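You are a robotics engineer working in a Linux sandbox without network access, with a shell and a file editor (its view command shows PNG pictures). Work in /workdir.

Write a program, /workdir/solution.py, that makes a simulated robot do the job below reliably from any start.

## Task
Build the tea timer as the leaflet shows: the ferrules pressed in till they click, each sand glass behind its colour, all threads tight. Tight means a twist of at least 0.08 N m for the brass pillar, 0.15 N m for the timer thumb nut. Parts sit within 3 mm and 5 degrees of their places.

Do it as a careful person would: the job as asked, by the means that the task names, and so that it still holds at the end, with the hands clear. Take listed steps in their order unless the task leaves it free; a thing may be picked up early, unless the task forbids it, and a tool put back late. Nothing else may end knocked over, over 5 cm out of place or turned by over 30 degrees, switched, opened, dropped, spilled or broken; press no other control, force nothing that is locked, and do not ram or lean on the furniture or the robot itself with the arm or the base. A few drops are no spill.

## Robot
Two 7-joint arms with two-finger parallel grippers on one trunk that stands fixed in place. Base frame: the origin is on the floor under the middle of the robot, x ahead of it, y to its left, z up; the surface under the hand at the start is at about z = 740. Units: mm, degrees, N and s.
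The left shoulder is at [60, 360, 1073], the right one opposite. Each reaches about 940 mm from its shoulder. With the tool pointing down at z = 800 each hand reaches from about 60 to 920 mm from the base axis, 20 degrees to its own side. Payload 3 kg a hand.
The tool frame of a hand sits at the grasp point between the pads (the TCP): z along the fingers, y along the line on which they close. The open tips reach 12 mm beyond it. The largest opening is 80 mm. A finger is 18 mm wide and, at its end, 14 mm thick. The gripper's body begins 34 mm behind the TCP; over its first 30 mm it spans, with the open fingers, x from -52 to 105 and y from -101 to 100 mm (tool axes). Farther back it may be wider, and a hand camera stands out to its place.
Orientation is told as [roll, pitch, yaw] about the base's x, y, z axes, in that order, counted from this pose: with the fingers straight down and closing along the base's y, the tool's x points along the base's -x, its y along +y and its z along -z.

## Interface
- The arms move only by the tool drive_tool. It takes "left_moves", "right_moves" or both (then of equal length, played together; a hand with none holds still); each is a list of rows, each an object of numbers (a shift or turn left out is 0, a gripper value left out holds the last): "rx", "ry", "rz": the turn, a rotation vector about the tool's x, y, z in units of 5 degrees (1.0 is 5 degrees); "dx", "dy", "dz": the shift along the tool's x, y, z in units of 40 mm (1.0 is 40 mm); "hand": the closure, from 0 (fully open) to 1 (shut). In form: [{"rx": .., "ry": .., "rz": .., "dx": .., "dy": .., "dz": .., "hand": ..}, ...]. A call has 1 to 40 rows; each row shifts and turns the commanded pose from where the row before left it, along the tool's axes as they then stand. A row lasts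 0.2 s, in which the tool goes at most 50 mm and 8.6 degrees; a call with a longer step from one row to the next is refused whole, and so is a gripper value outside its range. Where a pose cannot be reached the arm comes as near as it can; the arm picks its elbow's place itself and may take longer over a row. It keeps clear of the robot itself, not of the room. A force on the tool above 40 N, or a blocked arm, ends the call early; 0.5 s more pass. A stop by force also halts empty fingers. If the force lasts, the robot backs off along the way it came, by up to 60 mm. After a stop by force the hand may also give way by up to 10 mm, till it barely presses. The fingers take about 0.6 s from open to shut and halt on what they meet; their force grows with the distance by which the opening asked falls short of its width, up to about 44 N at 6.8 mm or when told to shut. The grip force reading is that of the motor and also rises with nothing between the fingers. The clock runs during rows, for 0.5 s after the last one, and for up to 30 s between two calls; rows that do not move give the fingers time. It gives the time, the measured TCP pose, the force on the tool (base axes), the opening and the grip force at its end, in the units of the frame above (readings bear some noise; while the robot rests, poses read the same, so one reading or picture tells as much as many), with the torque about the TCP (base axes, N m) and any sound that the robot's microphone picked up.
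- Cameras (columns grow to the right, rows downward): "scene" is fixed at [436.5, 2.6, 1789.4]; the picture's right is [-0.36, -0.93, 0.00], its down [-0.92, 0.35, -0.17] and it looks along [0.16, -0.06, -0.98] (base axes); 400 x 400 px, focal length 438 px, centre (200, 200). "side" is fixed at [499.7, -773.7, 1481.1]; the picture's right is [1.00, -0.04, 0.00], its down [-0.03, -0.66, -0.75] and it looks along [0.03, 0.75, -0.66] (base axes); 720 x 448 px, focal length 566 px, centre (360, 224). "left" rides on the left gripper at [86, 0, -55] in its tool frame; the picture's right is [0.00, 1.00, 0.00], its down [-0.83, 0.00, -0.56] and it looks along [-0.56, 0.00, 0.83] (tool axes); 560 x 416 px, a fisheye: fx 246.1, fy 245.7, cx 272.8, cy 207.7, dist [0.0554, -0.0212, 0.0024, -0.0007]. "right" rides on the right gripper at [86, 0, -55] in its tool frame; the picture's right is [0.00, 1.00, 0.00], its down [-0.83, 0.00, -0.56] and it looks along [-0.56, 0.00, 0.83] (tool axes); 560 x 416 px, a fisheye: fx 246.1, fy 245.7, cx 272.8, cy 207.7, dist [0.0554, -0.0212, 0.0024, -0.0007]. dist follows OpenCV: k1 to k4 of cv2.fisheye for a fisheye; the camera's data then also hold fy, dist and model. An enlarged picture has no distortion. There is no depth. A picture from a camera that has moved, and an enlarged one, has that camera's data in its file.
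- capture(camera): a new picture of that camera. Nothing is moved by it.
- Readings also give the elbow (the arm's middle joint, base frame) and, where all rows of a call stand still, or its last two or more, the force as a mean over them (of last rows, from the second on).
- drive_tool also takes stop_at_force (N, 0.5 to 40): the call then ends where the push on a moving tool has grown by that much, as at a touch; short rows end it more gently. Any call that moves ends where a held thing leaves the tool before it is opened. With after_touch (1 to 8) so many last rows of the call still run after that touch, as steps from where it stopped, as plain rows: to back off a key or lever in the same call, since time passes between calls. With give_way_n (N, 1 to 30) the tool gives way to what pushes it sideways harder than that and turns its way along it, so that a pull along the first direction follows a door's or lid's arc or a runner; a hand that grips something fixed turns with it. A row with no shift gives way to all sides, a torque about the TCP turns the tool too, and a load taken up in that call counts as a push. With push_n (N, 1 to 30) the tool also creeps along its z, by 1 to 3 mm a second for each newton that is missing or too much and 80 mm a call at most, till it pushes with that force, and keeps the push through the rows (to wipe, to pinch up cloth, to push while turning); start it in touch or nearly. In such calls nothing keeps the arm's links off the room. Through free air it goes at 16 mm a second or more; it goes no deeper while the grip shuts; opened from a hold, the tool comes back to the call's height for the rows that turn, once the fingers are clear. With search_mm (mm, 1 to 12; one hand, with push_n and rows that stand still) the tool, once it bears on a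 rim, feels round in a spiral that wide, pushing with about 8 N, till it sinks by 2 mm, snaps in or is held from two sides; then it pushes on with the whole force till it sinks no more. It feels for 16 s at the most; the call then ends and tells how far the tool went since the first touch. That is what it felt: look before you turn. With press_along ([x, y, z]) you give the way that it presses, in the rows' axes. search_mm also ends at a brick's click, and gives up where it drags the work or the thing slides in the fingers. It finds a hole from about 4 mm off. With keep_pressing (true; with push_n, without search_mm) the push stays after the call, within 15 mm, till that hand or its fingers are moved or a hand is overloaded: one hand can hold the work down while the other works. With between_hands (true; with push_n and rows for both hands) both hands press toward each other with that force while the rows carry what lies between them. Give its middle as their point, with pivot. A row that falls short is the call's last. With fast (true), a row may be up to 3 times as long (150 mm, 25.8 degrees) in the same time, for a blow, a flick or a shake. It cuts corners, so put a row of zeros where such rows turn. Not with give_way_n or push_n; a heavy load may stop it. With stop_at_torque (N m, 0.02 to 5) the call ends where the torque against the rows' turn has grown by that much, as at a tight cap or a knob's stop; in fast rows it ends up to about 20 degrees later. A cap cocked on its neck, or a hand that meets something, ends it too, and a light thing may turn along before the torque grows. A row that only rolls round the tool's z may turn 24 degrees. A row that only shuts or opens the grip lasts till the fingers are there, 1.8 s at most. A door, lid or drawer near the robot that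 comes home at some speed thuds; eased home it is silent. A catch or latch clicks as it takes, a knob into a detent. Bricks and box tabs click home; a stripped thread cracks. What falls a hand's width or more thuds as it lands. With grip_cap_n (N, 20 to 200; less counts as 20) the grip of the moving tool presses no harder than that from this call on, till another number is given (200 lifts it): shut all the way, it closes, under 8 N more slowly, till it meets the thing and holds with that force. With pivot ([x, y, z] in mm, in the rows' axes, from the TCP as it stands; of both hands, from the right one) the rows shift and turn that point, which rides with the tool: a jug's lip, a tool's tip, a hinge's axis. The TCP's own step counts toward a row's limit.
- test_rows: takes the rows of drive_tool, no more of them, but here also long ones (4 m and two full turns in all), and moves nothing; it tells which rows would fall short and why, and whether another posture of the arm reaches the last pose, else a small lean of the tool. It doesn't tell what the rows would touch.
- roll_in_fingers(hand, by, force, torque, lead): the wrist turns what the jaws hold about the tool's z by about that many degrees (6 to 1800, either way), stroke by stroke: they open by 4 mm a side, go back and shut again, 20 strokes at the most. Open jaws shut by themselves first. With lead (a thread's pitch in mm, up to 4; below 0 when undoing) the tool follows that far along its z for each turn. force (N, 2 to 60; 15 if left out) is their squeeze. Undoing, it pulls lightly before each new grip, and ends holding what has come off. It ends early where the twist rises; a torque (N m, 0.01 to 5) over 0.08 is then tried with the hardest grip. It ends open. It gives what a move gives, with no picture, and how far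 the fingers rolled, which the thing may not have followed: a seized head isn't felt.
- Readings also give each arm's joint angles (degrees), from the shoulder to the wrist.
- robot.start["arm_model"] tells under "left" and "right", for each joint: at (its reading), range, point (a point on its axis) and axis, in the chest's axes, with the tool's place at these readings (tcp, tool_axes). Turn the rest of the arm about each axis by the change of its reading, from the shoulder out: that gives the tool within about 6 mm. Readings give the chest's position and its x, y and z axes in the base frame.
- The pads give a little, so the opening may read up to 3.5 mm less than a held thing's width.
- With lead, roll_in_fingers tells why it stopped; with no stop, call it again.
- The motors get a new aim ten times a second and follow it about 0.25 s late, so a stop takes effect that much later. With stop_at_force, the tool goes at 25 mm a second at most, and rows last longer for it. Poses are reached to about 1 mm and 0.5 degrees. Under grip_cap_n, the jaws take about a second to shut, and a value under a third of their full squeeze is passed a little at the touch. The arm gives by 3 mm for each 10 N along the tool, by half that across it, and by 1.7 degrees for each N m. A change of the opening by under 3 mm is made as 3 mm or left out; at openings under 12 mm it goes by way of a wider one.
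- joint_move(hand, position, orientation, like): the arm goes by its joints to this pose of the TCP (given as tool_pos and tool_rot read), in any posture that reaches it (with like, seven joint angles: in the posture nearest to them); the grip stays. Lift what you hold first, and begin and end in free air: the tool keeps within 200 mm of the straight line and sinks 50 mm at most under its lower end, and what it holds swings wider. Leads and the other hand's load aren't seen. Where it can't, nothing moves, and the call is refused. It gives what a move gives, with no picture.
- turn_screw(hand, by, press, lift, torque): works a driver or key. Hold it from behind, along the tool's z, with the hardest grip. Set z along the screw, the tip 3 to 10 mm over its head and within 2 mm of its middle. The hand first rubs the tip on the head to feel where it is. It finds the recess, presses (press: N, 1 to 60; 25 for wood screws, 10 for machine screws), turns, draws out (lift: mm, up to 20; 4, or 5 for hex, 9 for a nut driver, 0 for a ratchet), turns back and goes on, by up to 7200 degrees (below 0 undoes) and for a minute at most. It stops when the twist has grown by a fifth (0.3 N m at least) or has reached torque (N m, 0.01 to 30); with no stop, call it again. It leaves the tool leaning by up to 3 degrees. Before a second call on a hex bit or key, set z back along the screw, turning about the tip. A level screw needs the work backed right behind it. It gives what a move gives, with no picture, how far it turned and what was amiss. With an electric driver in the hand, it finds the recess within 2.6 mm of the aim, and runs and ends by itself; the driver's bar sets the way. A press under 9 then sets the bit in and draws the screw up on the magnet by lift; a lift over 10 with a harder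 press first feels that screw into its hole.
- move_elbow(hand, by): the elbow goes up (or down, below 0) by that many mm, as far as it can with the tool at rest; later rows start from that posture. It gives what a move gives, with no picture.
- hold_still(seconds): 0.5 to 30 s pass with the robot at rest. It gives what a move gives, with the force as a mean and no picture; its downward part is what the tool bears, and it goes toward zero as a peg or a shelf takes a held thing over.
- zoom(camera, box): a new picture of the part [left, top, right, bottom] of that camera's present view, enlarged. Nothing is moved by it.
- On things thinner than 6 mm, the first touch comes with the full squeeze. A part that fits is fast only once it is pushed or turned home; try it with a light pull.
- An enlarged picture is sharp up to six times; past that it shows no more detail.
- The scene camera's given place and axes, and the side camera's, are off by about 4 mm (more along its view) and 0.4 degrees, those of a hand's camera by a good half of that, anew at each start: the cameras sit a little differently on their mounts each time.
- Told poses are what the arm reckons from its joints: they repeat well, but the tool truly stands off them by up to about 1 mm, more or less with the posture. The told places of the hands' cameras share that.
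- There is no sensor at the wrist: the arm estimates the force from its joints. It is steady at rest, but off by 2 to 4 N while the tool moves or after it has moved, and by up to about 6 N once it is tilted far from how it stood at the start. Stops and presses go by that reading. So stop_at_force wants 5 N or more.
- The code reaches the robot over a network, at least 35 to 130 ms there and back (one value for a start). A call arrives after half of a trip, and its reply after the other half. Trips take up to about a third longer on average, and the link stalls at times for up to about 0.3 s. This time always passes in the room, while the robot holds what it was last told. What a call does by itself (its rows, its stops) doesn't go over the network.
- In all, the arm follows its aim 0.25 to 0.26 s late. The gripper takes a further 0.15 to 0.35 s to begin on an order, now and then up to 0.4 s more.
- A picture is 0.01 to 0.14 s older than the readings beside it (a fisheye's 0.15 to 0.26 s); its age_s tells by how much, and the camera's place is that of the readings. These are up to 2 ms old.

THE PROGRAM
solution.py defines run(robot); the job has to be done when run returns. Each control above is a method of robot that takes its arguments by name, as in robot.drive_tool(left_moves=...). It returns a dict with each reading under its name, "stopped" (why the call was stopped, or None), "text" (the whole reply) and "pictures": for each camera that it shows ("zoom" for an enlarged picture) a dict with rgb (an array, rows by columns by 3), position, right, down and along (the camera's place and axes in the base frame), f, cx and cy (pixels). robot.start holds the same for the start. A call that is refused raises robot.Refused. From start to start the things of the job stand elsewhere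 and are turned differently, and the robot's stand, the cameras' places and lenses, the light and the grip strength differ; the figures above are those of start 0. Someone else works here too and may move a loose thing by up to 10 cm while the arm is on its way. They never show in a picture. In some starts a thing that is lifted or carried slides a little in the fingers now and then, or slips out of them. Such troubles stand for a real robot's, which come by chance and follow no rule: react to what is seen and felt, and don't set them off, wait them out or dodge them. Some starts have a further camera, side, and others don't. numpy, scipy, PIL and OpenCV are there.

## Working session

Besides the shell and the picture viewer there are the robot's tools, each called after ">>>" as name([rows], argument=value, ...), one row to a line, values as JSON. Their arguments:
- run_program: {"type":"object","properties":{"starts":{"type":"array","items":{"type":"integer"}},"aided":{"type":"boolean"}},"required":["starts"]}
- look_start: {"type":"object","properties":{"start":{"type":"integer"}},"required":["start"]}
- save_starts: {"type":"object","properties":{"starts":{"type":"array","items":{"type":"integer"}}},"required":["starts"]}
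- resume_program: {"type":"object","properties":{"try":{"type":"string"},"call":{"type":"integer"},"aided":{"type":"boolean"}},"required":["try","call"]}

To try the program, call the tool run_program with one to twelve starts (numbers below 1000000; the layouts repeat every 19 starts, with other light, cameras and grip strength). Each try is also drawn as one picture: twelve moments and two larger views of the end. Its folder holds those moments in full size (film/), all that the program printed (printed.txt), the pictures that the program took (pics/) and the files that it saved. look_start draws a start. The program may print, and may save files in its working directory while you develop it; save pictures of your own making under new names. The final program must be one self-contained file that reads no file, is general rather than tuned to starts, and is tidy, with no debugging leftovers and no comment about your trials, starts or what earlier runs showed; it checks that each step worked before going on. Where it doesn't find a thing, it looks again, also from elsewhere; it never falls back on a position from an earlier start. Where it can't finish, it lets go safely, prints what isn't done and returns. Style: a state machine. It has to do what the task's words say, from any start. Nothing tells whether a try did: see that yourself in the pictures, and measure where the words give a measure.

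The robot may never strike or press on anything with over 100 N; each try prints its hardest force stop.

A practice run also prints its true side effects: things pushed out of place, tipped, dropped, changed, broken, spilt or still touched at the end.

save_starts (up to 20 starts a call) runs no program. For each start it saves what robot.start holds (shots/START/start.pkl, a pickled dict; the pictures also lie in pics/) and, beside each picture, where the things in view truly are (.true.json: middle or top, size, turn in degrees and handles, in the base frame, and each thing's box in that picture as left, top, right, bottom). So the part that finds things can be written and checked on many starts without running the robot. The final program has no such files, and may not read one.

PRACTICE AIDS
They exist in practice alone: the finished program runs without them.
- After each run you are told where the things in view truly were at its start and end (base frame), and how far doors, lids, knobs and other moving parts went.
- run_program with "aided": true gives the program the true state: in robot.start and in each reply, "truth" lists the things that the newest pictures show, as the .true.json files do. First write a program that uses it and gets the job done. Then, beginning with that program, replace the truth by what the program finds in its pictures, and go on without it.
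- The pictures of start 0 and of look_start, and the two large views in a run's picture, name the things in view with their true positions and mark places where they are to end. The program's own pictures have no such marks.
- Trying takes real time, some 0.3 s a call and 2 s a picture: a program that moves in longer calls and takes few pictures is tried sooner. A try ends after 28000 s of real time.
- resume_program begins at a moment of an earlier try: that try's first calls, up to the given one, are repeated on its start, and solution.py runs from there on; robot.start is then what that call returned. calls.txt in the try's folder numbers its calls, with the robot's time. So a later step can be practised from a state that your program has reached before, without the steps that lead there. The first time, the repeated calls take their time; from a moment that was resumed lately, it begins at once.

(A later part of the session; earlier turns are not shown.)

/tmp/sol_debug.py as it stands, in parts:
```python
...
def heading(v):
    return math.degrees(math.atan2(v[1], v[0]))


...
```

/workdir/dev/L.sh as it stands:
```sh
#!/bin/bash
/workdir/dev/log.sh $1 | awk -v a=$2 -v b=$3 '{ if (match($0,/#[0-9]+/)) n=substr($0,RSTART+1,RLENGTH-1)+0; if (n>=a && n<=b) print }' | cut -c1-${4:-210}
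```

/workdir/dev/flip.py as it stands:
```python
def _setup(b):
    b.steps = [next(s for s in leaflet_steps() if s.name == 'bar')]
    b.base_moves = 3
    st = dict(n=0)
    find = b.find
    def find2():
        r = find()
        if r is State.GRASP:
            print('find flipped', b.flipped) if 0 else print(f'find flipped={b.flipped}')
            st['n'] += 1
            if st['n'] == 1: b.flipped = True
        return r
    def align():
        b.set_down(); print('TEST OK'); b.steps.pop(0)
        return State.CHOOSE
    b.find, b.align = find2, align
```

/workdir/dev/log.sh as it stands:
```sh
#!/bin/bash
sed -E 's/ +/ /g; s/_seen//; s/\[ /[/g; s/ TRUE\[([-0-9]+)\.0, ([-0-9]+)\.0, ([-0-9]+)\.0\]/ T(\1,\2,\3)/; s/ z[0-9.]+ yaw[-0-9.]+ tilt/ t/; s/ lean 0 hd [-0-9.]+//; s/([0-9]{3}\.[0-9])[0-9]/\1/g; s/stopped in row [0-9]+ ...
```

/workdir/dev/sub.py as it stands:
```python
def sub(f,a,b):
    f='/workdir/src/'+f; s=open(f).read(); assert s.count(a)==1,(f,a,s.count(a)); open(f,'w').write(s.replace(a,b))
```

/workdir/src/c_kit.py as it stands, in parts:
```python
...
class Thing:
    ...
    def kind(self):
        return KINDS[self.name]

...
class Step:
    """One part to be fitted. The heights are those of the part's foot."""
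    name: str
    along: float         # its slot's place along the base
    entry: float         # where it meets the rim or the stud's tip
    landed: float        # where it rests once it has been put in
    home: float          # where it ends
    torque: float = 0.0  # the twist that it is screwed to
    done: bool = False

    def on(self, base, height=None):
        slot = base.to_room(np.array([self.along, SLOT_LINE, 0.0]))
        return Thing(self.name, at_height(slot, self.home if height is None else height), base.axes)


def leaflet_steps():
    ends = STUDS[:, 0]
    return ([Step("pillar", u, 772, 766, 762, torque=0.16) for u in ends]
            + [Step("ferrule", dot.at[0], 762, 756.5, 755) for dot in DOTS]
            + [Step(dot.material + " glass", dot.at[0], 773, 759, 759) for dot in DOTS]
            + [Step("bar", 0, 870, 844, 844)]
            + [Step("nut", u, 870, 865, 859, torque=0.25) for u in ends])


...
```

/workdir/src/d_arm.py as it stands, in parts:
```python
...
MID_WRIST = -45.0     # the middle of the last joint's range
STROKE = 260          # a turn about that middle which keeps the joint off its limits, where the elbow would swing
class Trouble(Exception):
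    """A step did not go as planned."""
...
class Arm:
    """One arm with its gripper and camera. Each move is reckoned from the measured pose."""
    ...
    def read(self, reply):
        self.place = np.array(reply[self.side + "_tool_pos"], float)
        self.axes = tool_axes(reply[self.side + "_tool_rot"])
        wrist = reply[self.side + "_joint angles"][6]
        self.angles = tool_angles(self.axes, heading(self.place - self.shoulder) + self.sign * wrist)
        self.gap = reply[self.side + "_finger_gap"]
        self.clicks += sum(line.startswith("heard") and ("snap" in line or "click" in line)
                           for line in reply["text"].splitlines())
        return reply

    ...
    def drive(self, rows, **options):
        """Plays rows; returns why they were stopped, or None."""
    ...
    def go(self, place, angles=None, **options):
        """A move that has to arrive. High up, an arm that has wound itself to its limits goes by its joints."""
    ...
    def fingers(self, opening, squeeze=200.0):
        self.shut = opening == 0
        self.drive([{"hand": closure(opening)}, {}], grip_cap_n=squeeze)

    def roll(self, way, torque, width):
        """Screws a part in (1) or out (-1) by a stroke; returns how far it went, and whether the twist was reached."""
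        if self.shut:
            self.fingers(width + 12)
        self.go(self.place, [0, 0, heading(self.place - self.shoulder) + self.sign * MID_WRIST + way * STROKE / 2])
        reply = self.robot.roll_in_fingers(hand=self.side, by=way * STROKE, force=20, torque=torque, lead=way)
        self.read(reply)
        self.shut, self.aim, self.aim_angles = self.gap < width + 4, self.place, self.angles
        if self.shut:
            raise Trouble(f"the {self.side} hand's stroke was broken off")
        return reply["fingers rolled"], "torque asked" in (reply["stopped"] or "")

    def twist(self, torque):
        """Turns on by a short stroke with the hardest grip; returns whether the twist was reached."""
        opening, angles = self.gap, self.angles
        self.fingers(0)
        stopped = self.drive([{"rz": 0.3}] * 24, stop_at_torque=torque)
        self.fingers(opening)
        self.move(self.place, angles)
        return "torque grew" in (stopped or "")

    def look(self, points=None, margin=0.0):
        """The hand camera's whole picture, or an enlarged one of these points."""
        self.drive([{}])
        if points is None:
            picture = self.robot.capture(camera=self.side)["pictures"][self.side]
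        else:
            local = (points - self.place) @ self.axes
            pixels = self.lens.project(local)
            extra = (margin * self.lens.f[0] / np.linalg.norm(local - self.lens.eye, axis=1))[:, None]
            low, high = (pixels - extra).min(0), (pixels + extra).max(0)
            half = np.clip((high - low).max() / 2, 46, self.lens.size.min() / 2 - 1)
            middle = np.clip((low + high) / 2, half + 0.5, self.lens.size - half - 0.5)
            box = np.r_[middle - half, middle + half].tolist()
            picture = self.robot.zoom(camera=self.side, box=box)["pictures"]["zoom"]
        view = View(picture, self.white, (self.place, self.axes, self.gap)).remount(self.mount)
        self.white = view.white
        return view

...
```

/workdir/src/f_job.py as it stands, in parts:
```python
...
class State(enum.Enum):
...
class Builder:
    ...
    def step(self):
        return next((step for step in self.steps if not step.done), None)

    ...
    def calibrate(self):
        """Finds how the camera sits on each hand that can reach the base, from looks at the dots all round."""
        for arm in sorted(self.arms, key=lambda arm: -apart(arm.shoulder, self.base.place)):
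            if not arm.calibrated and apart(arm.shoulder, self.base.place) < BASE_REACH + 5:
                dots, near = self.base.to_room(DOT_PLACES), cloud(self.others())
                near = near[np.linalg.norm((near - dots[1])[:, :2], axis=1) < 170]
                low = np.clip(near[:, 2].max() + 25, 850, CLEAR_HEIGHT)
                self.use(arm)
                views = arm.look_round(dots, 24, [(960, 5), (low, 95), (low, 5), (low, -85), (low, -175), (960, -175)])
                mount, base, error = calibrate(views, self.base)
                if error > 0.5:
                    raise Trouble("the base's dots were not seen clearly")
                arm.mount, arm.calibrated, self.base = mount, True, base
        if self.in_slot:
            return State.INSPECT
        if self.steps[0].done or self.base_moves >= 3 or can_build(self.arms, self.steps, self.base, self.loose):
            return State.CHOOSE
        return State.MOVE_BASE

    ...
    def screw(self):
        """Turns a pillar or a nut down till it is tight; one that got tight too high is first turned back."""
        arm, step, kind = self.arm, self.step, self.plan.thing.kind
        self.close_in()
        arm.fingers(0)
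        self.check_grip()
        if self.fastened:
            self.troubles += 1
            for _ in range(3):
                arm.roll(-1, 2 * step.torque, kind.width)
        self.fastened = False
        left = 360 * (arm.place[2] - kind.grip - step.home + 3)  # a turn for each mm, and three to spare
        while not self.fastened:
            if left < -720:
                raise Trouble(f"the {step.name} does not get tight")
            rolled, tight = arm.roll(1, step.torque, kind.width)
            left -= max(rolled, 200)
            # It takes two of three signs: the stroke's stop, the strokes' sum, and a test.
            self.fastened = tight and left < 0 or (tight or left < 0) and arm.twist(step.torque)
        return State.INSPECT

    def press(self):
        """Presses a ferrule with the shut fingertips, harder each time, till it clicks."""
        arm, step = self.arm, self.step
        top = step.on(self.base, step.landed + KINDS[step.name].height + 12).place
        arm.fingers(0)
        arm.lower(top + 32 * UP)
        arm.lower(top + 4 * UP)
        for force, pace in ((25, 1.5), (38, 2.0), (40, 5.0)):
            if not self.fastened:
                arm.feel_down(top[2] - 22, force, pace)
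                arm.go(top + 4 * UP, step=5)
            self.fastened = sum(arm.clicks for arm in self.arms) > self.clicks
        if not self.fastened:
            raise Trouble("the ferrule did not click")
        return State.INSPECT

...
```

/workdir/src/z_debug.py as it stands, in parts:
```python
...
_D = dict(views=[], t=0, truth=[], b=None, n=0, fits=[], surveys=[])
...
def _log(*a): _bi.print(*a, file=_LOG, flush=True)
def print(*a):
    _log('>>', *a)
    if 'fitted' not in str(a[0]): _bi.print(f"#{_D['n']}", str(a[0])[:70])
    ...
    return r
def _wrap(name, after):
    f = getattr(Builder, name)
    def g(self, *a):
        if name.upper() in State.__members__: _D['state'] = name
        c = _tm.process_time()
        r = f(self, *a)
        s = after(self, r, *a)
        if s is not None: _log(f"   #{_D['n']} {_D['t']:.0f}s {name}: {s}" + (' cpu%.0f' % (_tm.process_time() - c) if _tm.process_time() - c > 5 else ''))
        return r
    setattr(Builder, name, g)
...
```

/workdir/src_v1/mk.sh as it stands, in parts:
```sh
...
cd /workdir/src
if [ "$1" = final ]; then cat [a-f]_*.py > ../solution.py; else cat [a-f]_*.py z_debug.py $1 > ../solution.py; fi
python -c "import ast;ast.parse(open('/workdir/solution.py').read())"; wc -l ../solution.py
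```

```bash
cd /workdir; echo 138; dev/L.sh 037_start138 20 165 200 | sed 's/green.*board//' ; echo 139; dev/L.sh 037_start139 295 375 190| sed 's/nut(.*board//'; echo 130;  dev/L.sh 037_start130 283 345 170 | grep -v drive | head -12; echo 136; dev/L.sh 037_start136 214 265 200 | head; echo 137; dev/L.sh 037_start137 219 268 200 | head
```

```text
138
 #23 36s survey: base(729,-53) bar(504,-195) pilla(777,-269) pilla(727,-208) ferru(644,39) ferru(610,102) ferru(551,247) (75
 #49 calibrate: [0.39 1.91 2.74 -0.17 0.06 -0.02] rms 0.20 [729.9 -52.22] -175.8
 #76 calibrate: [-0.46 0.37 1.79 -0.2 -0.26 -0. ] rms 0.20 [729.3 -52.2] -175.6
 #76 147s calibrate: MOVE_BASE
 #80 base: [729.0 -51.6 ] -175.8 sc0.66
 #85 172 drive p[730.0, -58.0, 767.0] F[-0.4, -0.7, -0.7] gap 55.7 the force on the tool passed its limit at 40 N 
>> move_base: the base is not in the fingers
 #113 212s survey: base(729,-52) pilla(777,-269) pilla(727,-208) ferru(644,39) ferru(610,102) ferru(551,247) (752,-239) hold
 #113 212s calibrate: MOVE_BASE
 #117 base: [729.7 -51.05] -176.0 sc0.66
 #120 246 drive p[730.6, -56.9, 767.0] F[0.8, -0.3, 2.3] gap 60.5 TOUCH row 9 
 #124 251 drive p[715.4, -76.8, 776.0] F[-1.2, 0.5, 0.9] gap 36.2 the held thing left the tool; the commanded pose is now the measured one 
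 #125 253 drive p[715.7, -77.0, 773.9] F[-1.8, -1.4, 0.9] gap 0.0 TOUCH row 6 
>> move_base: the part slipped out of the right hand
 #152 293s survey: base(730,-51) pilla(777,-269) pilla(727,-208) ferru(644,39) ferru(610,102) ferru(551,247) (752,-239) hold
 #152 293s calibrate: MOVE_BASE
 #156 base: [725.9 -58.95] 170.4 sc0.62
 #159 331 drive p[726.2, -64.6, 766.8] F[-1.1, 0.0, 1.0] gap 60.7 TOUCH row 10 
139
 #295 base: [722.5 -73.45] 76.40 sc1.00
 #295 sunk: ferrule mid[725.5 -35.96 764.6] z755.7 sc1.00
>> ferrule fitted
 #295 654s inspect: CHOOSE left
 #295 654s choose: green glass -37 left cost 6 angles [0. -12. -75.] open 34
 #300 standing: green glass mid[719.4 158.2 791.1] z746.2 sc0.95
 #308 base: [723.1 -73. ] 76.27 sc0.96
 #310 held: None sc[0.04 0.13 0.24 0.3 ]
>> align: the green glass is not seen in the hand
 #315 689 drive p[420.3, -0.9, 841.2] F[0.1, 2.0, -2.3] gap 18.7 TOUCH row 20 
 #316 690 drive p[420.4, -1.1, 841.2] F[0.2, 2.8, -2.5] gap 18.7 TOUCH row 3 
 #318 693s set_down: [420. 0. 740.] [0. -11.7 -115.1]
 #343 727s survey: base(723,-73) red g(728,210) yello(712,102) (774,-281) holde(720,156) green(420,0,785,l0?) bar(526,-195) leafl(1000,-80) cpu8
 #343 727s calibrate: CHOOSE
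 #343 727s choose: EXAMINE
 #355 examine_views: green glass mid[420.1 1.95 785. ] z740.0 sc0.64 way 0.000
 #355 753s choose: green glass -37 right cost 0 angles [0. 0. 65.] open 34
 #359 standing: green glass mid[419.8 1.8 784.9] z740.0 sc0.71
 #367 base: [722.4 -73.29] 76.57 sc0.97
 #369 held: foot [0.16 -0. 83.04] -> [-0.53 -0.18 82.25] turn [-0.12 -0.72 -0. ] gap 19.8 mid[708.5 -108.2 948.1] sc[0.73 0.37 0.37 0.06]
 #372 base: [722.3 -73.84] 76.71 sc0.96
 #374 785s bring: miss [0.92 1.37 0.17] off [-0.93 1.37] lean 0.3
 #375 789 drive p[708.0, -107.7, 842.1] F[1.4, -1.1, 2.9] gap 19.8 TOUCH row 14 
130
 #285 base: [570.7 -89.32] -168.0 sc0.92
 #285 sunk: ferrule mid[571.9 -95.16 764.7] z755.8 sc0.96
>> ferrule fitted
 #285 641s inspect: CHOOSE left
 #285 641s choose: ferrule 37 right cost 29 angles [0. 0. 55.] open 40
 #291 standing: None sc0.00
 #291 657s choose: EXAMINE
 #305 examine_views: None sc0.00
>> examine: no ferrule lies where one was thought to be
 #330 716s survey: base(571,-89) green(685,167) red g(680,222) yello(689,113) nut(493,25) nut(371,-119) board(664,-306) holde(685,167) bar(778,-391) ferru(561,91,749,l0?)
 #330 716s calibrate: CHOOSE
 #330 716s choose: EXAMINE
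136
 #216 base: [575.1 -41.69] -12.28 sc0.94
 #216 sunk: ferrule mid[540.0 -27.98 764.5] z755.5 sc0.94
>> ferrule fitted
 #216 511s inspect: CHOOSE right
 #216 511s choose: ferrule 0 right cost 13 angles [0. 0. 65.] open 40
 #221 standing: ferrule mid[597.9 49.54 749.5] z740.6 sc0.83
>> grasp: the ferrule is not in the fingers
 #251 562s survey: base(575,-42) ferru(580,309) green(683,164) red g(671,217) yello(695,110) nut(639,-327) nut(750,-159) board(652,-205) holde(683,164) bar(389,-199) ferru(621,102,749,l0?) leafl(910,8
 #251 562s calibrate: CHOOSE
 #251 562s choose: EXAMINE
137
 #221 base: [665.0 -159.2] -72.59 sc0.97
 #221 sunk: ferrule mid[659.6 -121.9 764.5] z755.6 sc0.97
>> ferrule fitted
 #221 533s inspect: CHOOSE right
 #221 533s choose: ferrule 0 right cost 13 angles [0. 0. 45.] open 40
 #226 standing: ferrule mid[605.0 103.5 749.7] z740.7 sc0.82
>> grasp: the ferrule is not in the fingers
 #256 586s survey: base(665,-159) ferru(466,-3) green(717,117) red g(701,169) yello(731,64) nut(546,-288) nut(407,-13) board(673,-390) holde(716,116) bar(368,-300) ferru(531,74,749,l0?) leafl(900,-80)
 #256 586s calibrate: CHOOSE
 #256 586s choose: EXAMINE
```

```bash
cd /workdir; dev/log.sh 037_start144 | grep -E "TWIST|TIGHT|SCREW" | cut -c1-120;  dev/log.sh 037_start139 | grep -E "TWIST|TIGHT|SCREW" | cut -c1-120 | tail -4
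cat > solution.py <<'EOF'
def run(robot):
    s=robot.start
    side=min(('left','right'),key=lambda k:s[k+'_tool_pos'][2])
    d=lambda rows,**k: robot.drive_tool(**{side+'_moves':rows},**k)
    print('at the stop',side,s[side+'_ft_torque'][2],s[side+'_finger_gap'])
    r=d([{},{}]); print('at rest',r[side+'_ft_torque'][2])
    r=d([{'hand':0.55},{},{}]); r=d([{},{}]); print('open',r[side+'_ft_torque'][2])
    r=d([{'hand':1},{},{}],grip_cap_n=200); r=d([{},{}]); print('shut',r[side+'_ft_torque'][2])
    out=[]
    for i in range(26):
        r=d([{'rz':-0.2 if i<16 else -1.0},{},{}]); out.append(r[side+'_ft_torque'][2])
    print(out)
    d([{'hand':0.55},{},{}])
EOF
```

```text
 #102 168s inspect: SCREW right
 #126 369 drive p[376.0, -93.3, 840.3] F[-1.1, -0.5, 0.5] gap 17.0 TWIST 
 #159 410s inspect: SCREW right
 #185 625 drive p[531.0, -72.1, 840.9] F[-1.3, -0.4, 3.7] gap 17.0 TWIST 
 #466 1043s inspect: SCREW right
 #494 1256 drive p[376.3, -91.7, 871.8] F[-1.3, 1.0, 3.5] gap 20.7 TWIST 
 #528 1298s inspect: SCREW right
 #550 1464 roll_ p[531.6, -72.7, 875.3] F[-1.6, 0.0, 2.7] gap 34.0 141.0 TIGHT 
 #552 1466 drive p[531.6, -72.6, 875.3] F[-1.7, -0.4, 2.4] gap 20.7 TWIST 
 #539 1027s inspect: SCREW right
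 #569 1248 drive p[693.4, -146.5, 874.5] F[0.1, -2.7, 2.9] gap 21.1 TWIST 
 #602 1292s inspect: SCREW right
 #630 1493 drive p[733.8, 3.1, 873.7] F[0.3, 0.5, 2.3] gap 20.8 TWIST 
```

>>> resume_program(try="037_start144", call=494)

```text
start 144: the program ran to its end; ended at 1294 s after 32 calls; force stops 0; side effects: none; picture: runs/038_start144/film.png
truly, at the start (base frame, mm): timer base middle [454.0, -89.0, 756.0], turned 10.0 degrees; green sand glass middle [691.0, 309.0, 791.0], turned -129.0 degrees; yellow sand glass middle [656.0, 266.0, 791.0], turned -129.0 degrees; red sand glass middle [725.0, 352.0, 791.0], turned -129.0 degrees; walnut bar middle [608.0, -146.0, 747.0], turned 97.0 degrees; brass pillar middle [706.0, -172.0, 804.0], turned -86.0 degrees; timer thumb nut middle [729.0, -11.0, 748.0], turned -33.0 degrees; brass pillar middle [712.0, -251.0, 804.0], turned -86.0 degrees; timer thumb nut middle [559.0, -279.0, 748.0], turned -155.0 degrees; brass ferrule middle [529.0, 74.0, 749.0], turned -178.0 degrees; brass ferrule middle [490.0, 204.0, 749.0], turned -91.0 degrees; brass ferrule middle [581.0, 244.0, 749.0], turned -6.0 degrees; pillar board middle [709.0, -212.0, 750.0], turned -86.0 degrees; glass holder middle [691.0, 309.0, 752.0], turned -129.0 degrees; leaflet middle [898.0, -61.0, 873.0], turned -83.0 degrees
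truly, at the end (base frame, mm): timer base middle [454.0, -88.0, 756.0], turned 7.0 degrees; green sand glass middle [417.0, -87.0, 804.0], turned -136.0 degrees; yellow sand glass middle [453.0, -82.0, 804.0], turned -83.0 degrees; red sand glass middle [490.0, -77.0, 804.0], turned 73.0 degrees; walnut bar middle [454.0, -82.0, 852.0], turned 7.0 degrees; brass pillar middle [376.0, -91.0, 816.0], turned -71.0 degrees; timer thumb nut middle [729.0, -11.0, 748.0], turned -33.0 degrees; brass pillar middle [531.0, -73.0, 816.0], turned -63.0 degrees; timer thumb nut middle [376.0, -91.0, 868.0], turned -66.0 degrees; brass ferrule middle [417.0, -87.0, 764.0], turned 150.0 degrees; brass ferrule middle [454.0, -82.0, 764.0], turned -130.0 degrees; brass ferrule middle [490.0, -78.0, 764.0], turned 147.0 degrees; pillar board middle [708.0, -212.0, 750.0], turned -85.0 degrees; glass holder middle [691.0, 309.0, 752.0], turned -129.0 degrees
at the stop right -0.24 20.7
at rest -0.21
open -0.11
shut -0.11
[-0.23, -0.39, -0.38, -0.25, -0.21, -0.23, -0.25, -0.27, -0.17, -0.16, -0.21, -0.19, -0.12, -0.11, -0.13, -0.15, -0.14, 0.0, 0.03, -0.11, -0.19, -0.15, -0.04, 0.07, 0.11, 0.02]
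```

>>> resume_program(try="037_start144", call=126)

```text
start 144: the program ran to its end; ended at 406 s after 32 calls; force stops 0; side effects: none; picture: runs/039_start144/film.png
truly, at the start (base frame, mm): timer base middle [454.0, -89.0, 756.0], turned 10.0 degrees; green sand glass middle [691.0, 309.0, 791.0], turned -129.0 degrees; yellow sand glass middle [656.0, 266.0, 791.0], turned -129.0 degrees; red sand glass middle [725.0, 352.0, 791.0], turned -129.0 degrees; walnut bar middle [608.0, -146.0, 747.0], turned 97.0 degrees; brass pillar middle [706.0, -172.0, 804.0], turned -86.0 degrees; timer thumb nut middle [729.0, -11.0, 748.0], turned -33.0 degrees; brass pillar middle [712.0, -251.0, 804.0], turned -86.0 degrees; timer thumb nut middle [559.0, -279.0, 748.0], turned -155.0 degrees; brass ferrule middle [529.0, 74.0, 749.0], turned -178.0 degrees; brass ferrule middle [490.0, 204.0, 749.0], turned -91.0 degrees; brass ferrule middle [581.0, 244.0, 749.0], turned -6.0 degrees; pillar board middle [709.0, -212.0, 750.0], turned -86.0 degrees; glass holder middle [691.0, 309.0, 752.0], turned -129.0 degrees; leaflet middle [898.0, -61.0, 873.0], turned -83.0 degrees
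truly, at the end (base frame, mm): timer base middle [453.0, -88.0, 756.0], turned 8.0 degrees; green sand glass middle [691.0, 309.0, 791.0], turned -129.0 degrees; yellow sand glass middle [656.0, 266.0, 791.0], turned -129.0 degrees; red sand glass middle [725.0, 352.0, 791.0], turned -129.0 degrees; walnut bar middle [608.0, -146.0, 747.0], turned 97.0 degrees; brass pillar middle [375.0, -93.0, 816.0], turned -5.0 degrees; timer thumb nut middle [729.0, -11.0, 748.0], turned -33.0 degrees; brass pillar middle [711.0, -251.0, 804.0], turned -85.0 degrees; timer thumb nut middle [559.0, -279.0, 748.0], turned -155.0 degrees; brass ferrule middle [529.0, 74.0, 749.0], turned -178.0 degrees; brass ferrule middle [490.0, 204.0, 749.0], turned -91.0 degrees; brass ferrule middle [581.0, 244.0, 749.0], turned -6.0 degrees; pillar board middle [708.0, -212.0, 750.0], turned -85.0 degrees; glass holder middle [691.0, 309.0, 752.0], turned -129.0 degrees
at the stop right -0.24 17.0
at rest -0.26
open -0.15
shut -0.15
[-0.31, -0.26, -0.29, -0.25, -0.23, -0.21, -0.16, -0.11, -0.1, -0.13, -0.2, -0.19, -0.21, -0.23, -0.22, -0.17, -0.06, -0.04, 0.01, -0.01, 0.02, 0.1, 0.11, -0.01, -0.03, -0.05]
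```

```bash
cd /workdir; cat > solution.py <<'EOF'
def run(robot):
    s=robot.start
    side=min(('left','right'),key=lambda k:s[k+'_tool_pos'][2])
    d=lambda rows,**k: robot.drive_tool(**{side+'_moves':rows},**k)
    d([{'hand':0.6},{}])
    out=[]
    for i in range(9):
        d([{'hand':1},{}],grip_cap_n=200)
        a=d([{'rz':0.2}]*4+[{},{}])
        b=d([{'hand':0.6},{},{}])
        out.append((round(a[side+'_ft_torque'][2]-b[side+'_ft_torque'][2],2),b[side+'_ft_torque'][2],round(a[side+'_tool_rot'][2]-b[side+'_tool_rot'][2],1)))
        if 'heard' in a['text']: print(a['text'][-200:])
    print(out)
EOF
```

```text
(no output)
```

>>> resume_program(try="037_start144", call=126)

```text
start 144: the program ran to its end; ended at 411 s after 28 calls; force stops 0; side effects: none; picture: runs/040_start144/film.png
truly, at the start (base frame, mm): timer base middle [454.0, -89.0, 756.0], turned 10.0 degrees; green sand glass middle [691.0, 309.0, 791.0], turned -129.0 degrees; yellow sand glass middle [656.0, 266.0, 791.0], turned -129.0 degrees; red sand glass middle [725.0, 352.0, 791.0], turned -129.0 degrees; walnut bar middle [608.0, -146.0, 747.0], turned 97.0 degrees; brass pillar middle [706.0, -172.0, 804.0], turned -86.0 degrees; timer thumb nut middle [729.0, -11.0, 748.0], turned -33.0 degrees; brass pillar middle [712.0, -251.0, 804.0], turned -86.0 degrees; timer thumb nut middle [559.0, -279.0, 748.0], turned -155.0 degrees; brass ferrule middle [529.0, 74.0, 749.0], turned -178.0 degrees; brass ferrule middle [490.0, 204.0, 749.0], turned -91.0 degrees; brass ferrule middle [581.0, 244.0, 749.0], turned -6.0 degrees; pillar board middle [709.0, -212.0, 750.0], turned -86.0 degrees; glass holder middle [691.0, 309.0, 752.0], turned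 -129.0 degrees; leaflet middle [898.0, -61.0, 873.0], turned -83.0 degrees
truly, at the end (base frame, mm): timer base middle [454.0, -87.0, 756.0], turned 8.0 degrees; green sand glass middle [691.0, 309.0, 791.0], turned -129.0 degrees; yellow sand glass middle [656.0, 266.0, 791.0], turned -129.0 degrees; red sand glass middle [725.0, 352.0, 791.0], turned -129.0 degrees; walnut bar middle [608.0, -146.0, 747.0], turned 97.0 degrees; brass pillar middle [376.0, -92.0, 816.0], turned -72.0 degrees; timer thumb nut middle [729.0, -11.0, 748.0], turned -33.0 degrees; brass pillar middle [711.0, -251.0, 804.0], turned -85.0 degrees; timer thumb nut middle [559.0, -279.0, 748.0], turned -155.0 degrees; brass ferrule middle [529.0, 74.0, 749.0], turned -178.0 degrees; brass ferrule middle [490.0, 204.0, 749.0], turned -91.0 degrees; brass ferrule middle [581.0, 244.0, 749.0], turned -6.0 degrees; pillar board middle [708.0, -212.0, 750.0], turned -85.0 degrees; glass holder middle [691.0, 309.0, 752.0], turned -129.0 degrees
[(0.24, -0.06, 0.5), (0.15, -0.14, 0.0), (0.12, -0.16, 0.0), (0.12, -0.18, 0.5), (0.19, -0.16, 0.6), (0.27, -0.19, 0.6), (0.15, -0.1, 0.5), (0.09, -0.1, 0.0), (0.18, 0.04, 0.5)]
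```

>>> resume_program(try="037_start144", call=494)

```text
start 144: the program ran to its end; ended at 1298 s after 28 calls; force stops 0; side effects: none; picture: runs/041_start144/film.png
truly, at the start (base frame, mm): timer base middle [454.0, -89.0, 756.0], turned 10.0 degrees; green sand glass middle [691.0, 309.0, 791.0], turned -129.0 degrees; yellow sand glass middle [656.0, 266.0, 791.0], turned -129.0 degrees; red sand glass middle [725.0, 352.0, 791.0], turned -129.0 degrees; walnut bar middle [608.0, -146.0, 747.0], turned 97.0 degrees; brass pillar middle [706.0, -172.0, 804.0], turned -86.0 degrees; timer thumb nut middle [729.0, -11.0, 748.0], turned -33.0 degrees; brass pillar middle [712.0, -251.0, 804.0], turned -86.0 degrees; timer thumb nut middle [559.0, -279.0, 748.0], turned -155.0 degrees; brass ferrule middle [529.0, 74.0, 749.0], turned -178.0 degrees; brass ferrule middle [490.0, 204.0, 749.0], turned -91.0 degrees; brass ferrule middle [581.0, 244.0, 749.0], turned -6.0 degrees; pillar board middle [709.0, -212.0, 750.0], turned -86.0 degrees; glass holder middle [691.0, 309.0, 752.0], turned -129.0 degrees; leaflet middle [898.0, -61.0, 873.0], turned -83.0 degrees
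truly, at the end (base frame, mm): timer base middle [454.0, -88.0, 756.0], turned 7.0 degrees; green sand glass middle [417.0, -87.0, 804.0], turned -136.0 degrees; yellow sand glass middle [453.0, -82.0, 804.0], turned -83.0 degrees; red sand glass middle [490.0, -77.0, 804.0], turned 73.0 degrees; walnut bar middle [454.0, -83.0, 852.0], turned 6.0 degrees; brass pillar middle [376.0, -91.0, 816.0], turned -72.0 degrees; timer thumb nut middle [729.0, -11.0, 748.0], turned -33.0 degrees; brass pillar middle [531.0, -73.0, 816.0], turned -63.0 degrees; timer thumb nut middle [376.0, -91.0, 867.0], turned -135.0 degrees; brass ferrule middle [417.0, -87.0, 764.0], turned 150.0 degrees; brass ferrule middle [454.0, -82.0, 764.0], turned -130.0 degrees; brass ferrule middle [490.0, -78.0, 764.0], turned 147.0 degrees; pillar board middle [708.0, -212.0, 750.0], turned -85.0 degrees; glass holder middle [691.0, 309.0, 752.0], turned -129.0 degrees
[(0.22, -0.03, 0.5), (0.28, -0.09, 0.8), (0.23, -0.15, 0.5), (0.26, -0.15, 0.5), (0.22, -0.09, 0.0), (0.11, -0.08, 0.2), (0.04, -0.1, 0.0), (0.05, -0.11, 0.0), (0.26, -0.15, 0.5)]
```

>>> resume_program(try="037_start144", call=110)

```text
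start 144: the program ran to its end; ended at 250 s after 28 calls; force stops 0; side effects: none; picture: runs/042_start144/film.png
truly, at the start (base frame, mm): timer base middle [454.0, -89.0, 756.0], turned 10.0 degrees; green sand glass middle [691.0, 309.0, 791.0], turned -129.0 degrees; yellow sand glass middle [656.0, 266.0, 791.0], turned -129.0 degrees; red sand glass middle [725.0, 352.0, 791.0], turned -129.0 degrees; walnut bar middle [608.0, -146.0, 747.0], turned 97.0 degrees; brass pillar middle [706.0, -172.0, 804.0], turned -86.0 degrees; timer thumb nut middle [729.0, -11.0, 748.0], turned -33.0 degrees; brass pillar middle [712.0, -251.0, 804.0], turned -86.0 degrees; timer thumb nut middle [559.0, -279.0, 748.0], turned -155.0 degrees; brass ferrule middle [529.0, 74.0, 749.0], turned -178.0 degrees; brass ferrule middle [490.0, 204.0, 749.0], turned -91.0 degrees; brass ferrule middle [581.0, 244.0, 749.0], turned -6.0 degrees; pillar board middle [709.0, -212.0, 750.0], turned -86.0 degrees; glass holder middle [691.0, 309.0, 752.0], turned -129.0 degrees; leaflet middle [898.0, -61.0, 873.0], turned -83.0 degrees
truly, at the end (base frame, mm): timer base middle [454.0, -89.0, 756.0], turned 9.0 degrees; green sand glass middle [691.0, 309.0, 791.0], turned -129.0 degrees; yellow sand glass middle [656.0, 266.0, 791.0], turned -129.0 degrees; red sand glass middle [725.0, 352.0, 791.0], turned -129.0 degrees; walnut bar middle [608.0, -146.0, 747.0], turned 97.0 degrees; brass pillar middle [376.0, -96.0, 819.0], turned 91.0 degrees; timer thumb nut middle [729.0, -11.0, 748.0], turned -33.0 degrees; brass pillar middle [711.0, -251.0, 804.0], turned -85.0 degrees; timer thumb nut middle [559.0, -279.0, 748.0], turned -155.0 degrees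; brass ferrule middle [529.0, 74.0, 749.0], turned -178.0 degrees; brass ferrule middle [490.0, 204.0, 749.0], turned -91.0 degrees; brass ferrule middle [581.0, 244.0, 749.0], turned -6.0 degrees; pillar board middle [708.0, -212.0, 750.0], turned -85.0 degrees; glass holder middle [691.0, 309.0, 752.0], turned -129.0 degrees
[(0.01, -0.07, 0.0), (-0.01, 0.01, 0.0), (0.01, -0.03, 0.0), (-0.02, 0.04, 0.0), (0.01, -0.01, 0.0), (0.0, 0.02, 0.0), (0.0, 0.1, 0.0), (-0.01, -0.14, 0.0), (-0.08, -0.05, 0.0)]
```

```bash
cd /workdir/src; cat > /tmp/e.py <<'EOF'
exec(open('/workdir/dev/sub.py').read())
s=open('d_arm.py').read()
a=s.index('    def roll(self'); b=s.index('    def look(self')
s=s[:a]+'''    def roll(self, way, torque, width):
        """Screws a part in (1) or out (-1) by a stroke; returns whether a rising twist ended it."""
        if self.shut:
            self.fingers(width + 12)
        self.go(self.place, [0, 0, heading(self.place - self.shoulder) + self.sign * MID_WRIST + way * STROKE / 2])
        reply = self.robot.roll_in_fingers(hand=self.side, by=way * STROKE, force=20, torque=torque, lead=way)
        self.read(reply)
        self.shut, self.aim, self.aim_angles = self.gap < width + 4, self.place, self.angles
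        if self.shut:
            raise Trouble(f"the {self.side} hand's stroke was broken off")
        return bool(reply["stopped"])

    def withstands(self, torque):
        """Turns a part on by a few degrees with the hardest grip; returns whether it takes this twist, and some more.

        The reading wavers with the wrist's angle, so it is compared with the one after the fingers have opened.
        """
        opening = self.gap
        for _ in range(5):
            self.fingers(0)
            stopped = self.drive([{"rz": 0.2}] * 4 + [{}, {}], stop_at_torque=torque + 0.2)
            wound = self.twist
            self.fingers(opening)
            if wound - self.twist > torque + 0.03 or "torque grew" in (stopped or ""):
                return True
            if wound - self.twist < 0.03:
                break
        return False

'''+s[b:]
open('d_arm.py','w').write(s)
sub('d_arm.py','''        self.gap = reply[self.side + "_finger_gap"]
''','''        self.gap, self.twist = reply[self.side + "_finger_gap"], reply[self.side + "_ft_torque"][2]
''')
s=open('f_job.py').read()
a=s.index('        if self.fastened:\n            self.troubles += 1'); b=s.index('    def press(self):')
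s=s[:a]+'''        if self.fastened:
            self.troubles += 1
            for _ in range(3):
                arm.roll(-1, step.torque + 0.3, kind.width)
        self.fastened = False
        due = 360 * (arm.place[2] - kind.grip - step.home + 1)  # a turn for each mm, and one to find the thread
        for turned in range(STROKE, round(due) + 1800, STROKE):
            stiff = arm.roll(1, step.torque + 0.09, kind.width)
            if (stiff or turned > due) and arm.withstands(step.torque):
                self.fastened = True
                return State.INSPECT
        raise Trouble(f"the {step.name} does not get tight")

'''+s[b:]
open('f_job.py','w').write(s)
sub('f_job.py','self.base_moves >= 3','self.base_moves >= 5')
sub('c_kit.py','torque=0.16','torque=0.08'); sub('c_kit.py','torque=0.25','torque=0.15')
sub('c_kit.py','# the twist that it is screwed to','# the least twist that it has to be screwed to, in N m')
sub('z_debug.py',"def _wrap(name, after):","""_fg = Arm.fingers
def _fingers(self, *a):
    w = self.twist; _fg(self, *a)
    if _sys._getframe(1).f_code.co_name == 'withstands' and a[0]: _log(f"      #{_D['n']} held {w - self.twist:.2f}Nm")
Arm.fingers = _fingers
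def _wrap(name, after):""")
EOF
python /tmp/e.py; ./mk.sh; awk 'length>120{print FILENAME": "FNR": "length}' [a-f]_*.py; grep -n "\.twist\|\.torque" [a-f]_*.py; sed -i 's/b.base_moves = 3/b.base_moves = 9/' ../dev/*.py
```

```text
1921 ../solution.py
d_arm.py:62:        self.gap, self.twist = reply[self.side + "_finger_gap"], reply[self.side + "_ft_torque"][2]
d_arm.py:168:            wound = self.twist
d_arm.py:170:            if wound - self.twist > torque + 0.03 or "torque grew" in (stopped or ""):
d_arm.py:172:            if wound - self.twist < 0.03:
f_job.py:429:        highest = step.home + 2.8 if step.torque and self.fastened else step.landed + 2.5
f_job.py:441:        if step.torque and (not self.fastened or part.place[2] > highest):
f_job.py:460:                arm.roll(-1, step.torque + 0.3, kind.width)
f_job.py:464:            stiff = arm.roll(1, step.torque + 0.09, kind.width)
f_job.py:465:            if (stiff or turned > due) and arm.withstands(step.torque):
```

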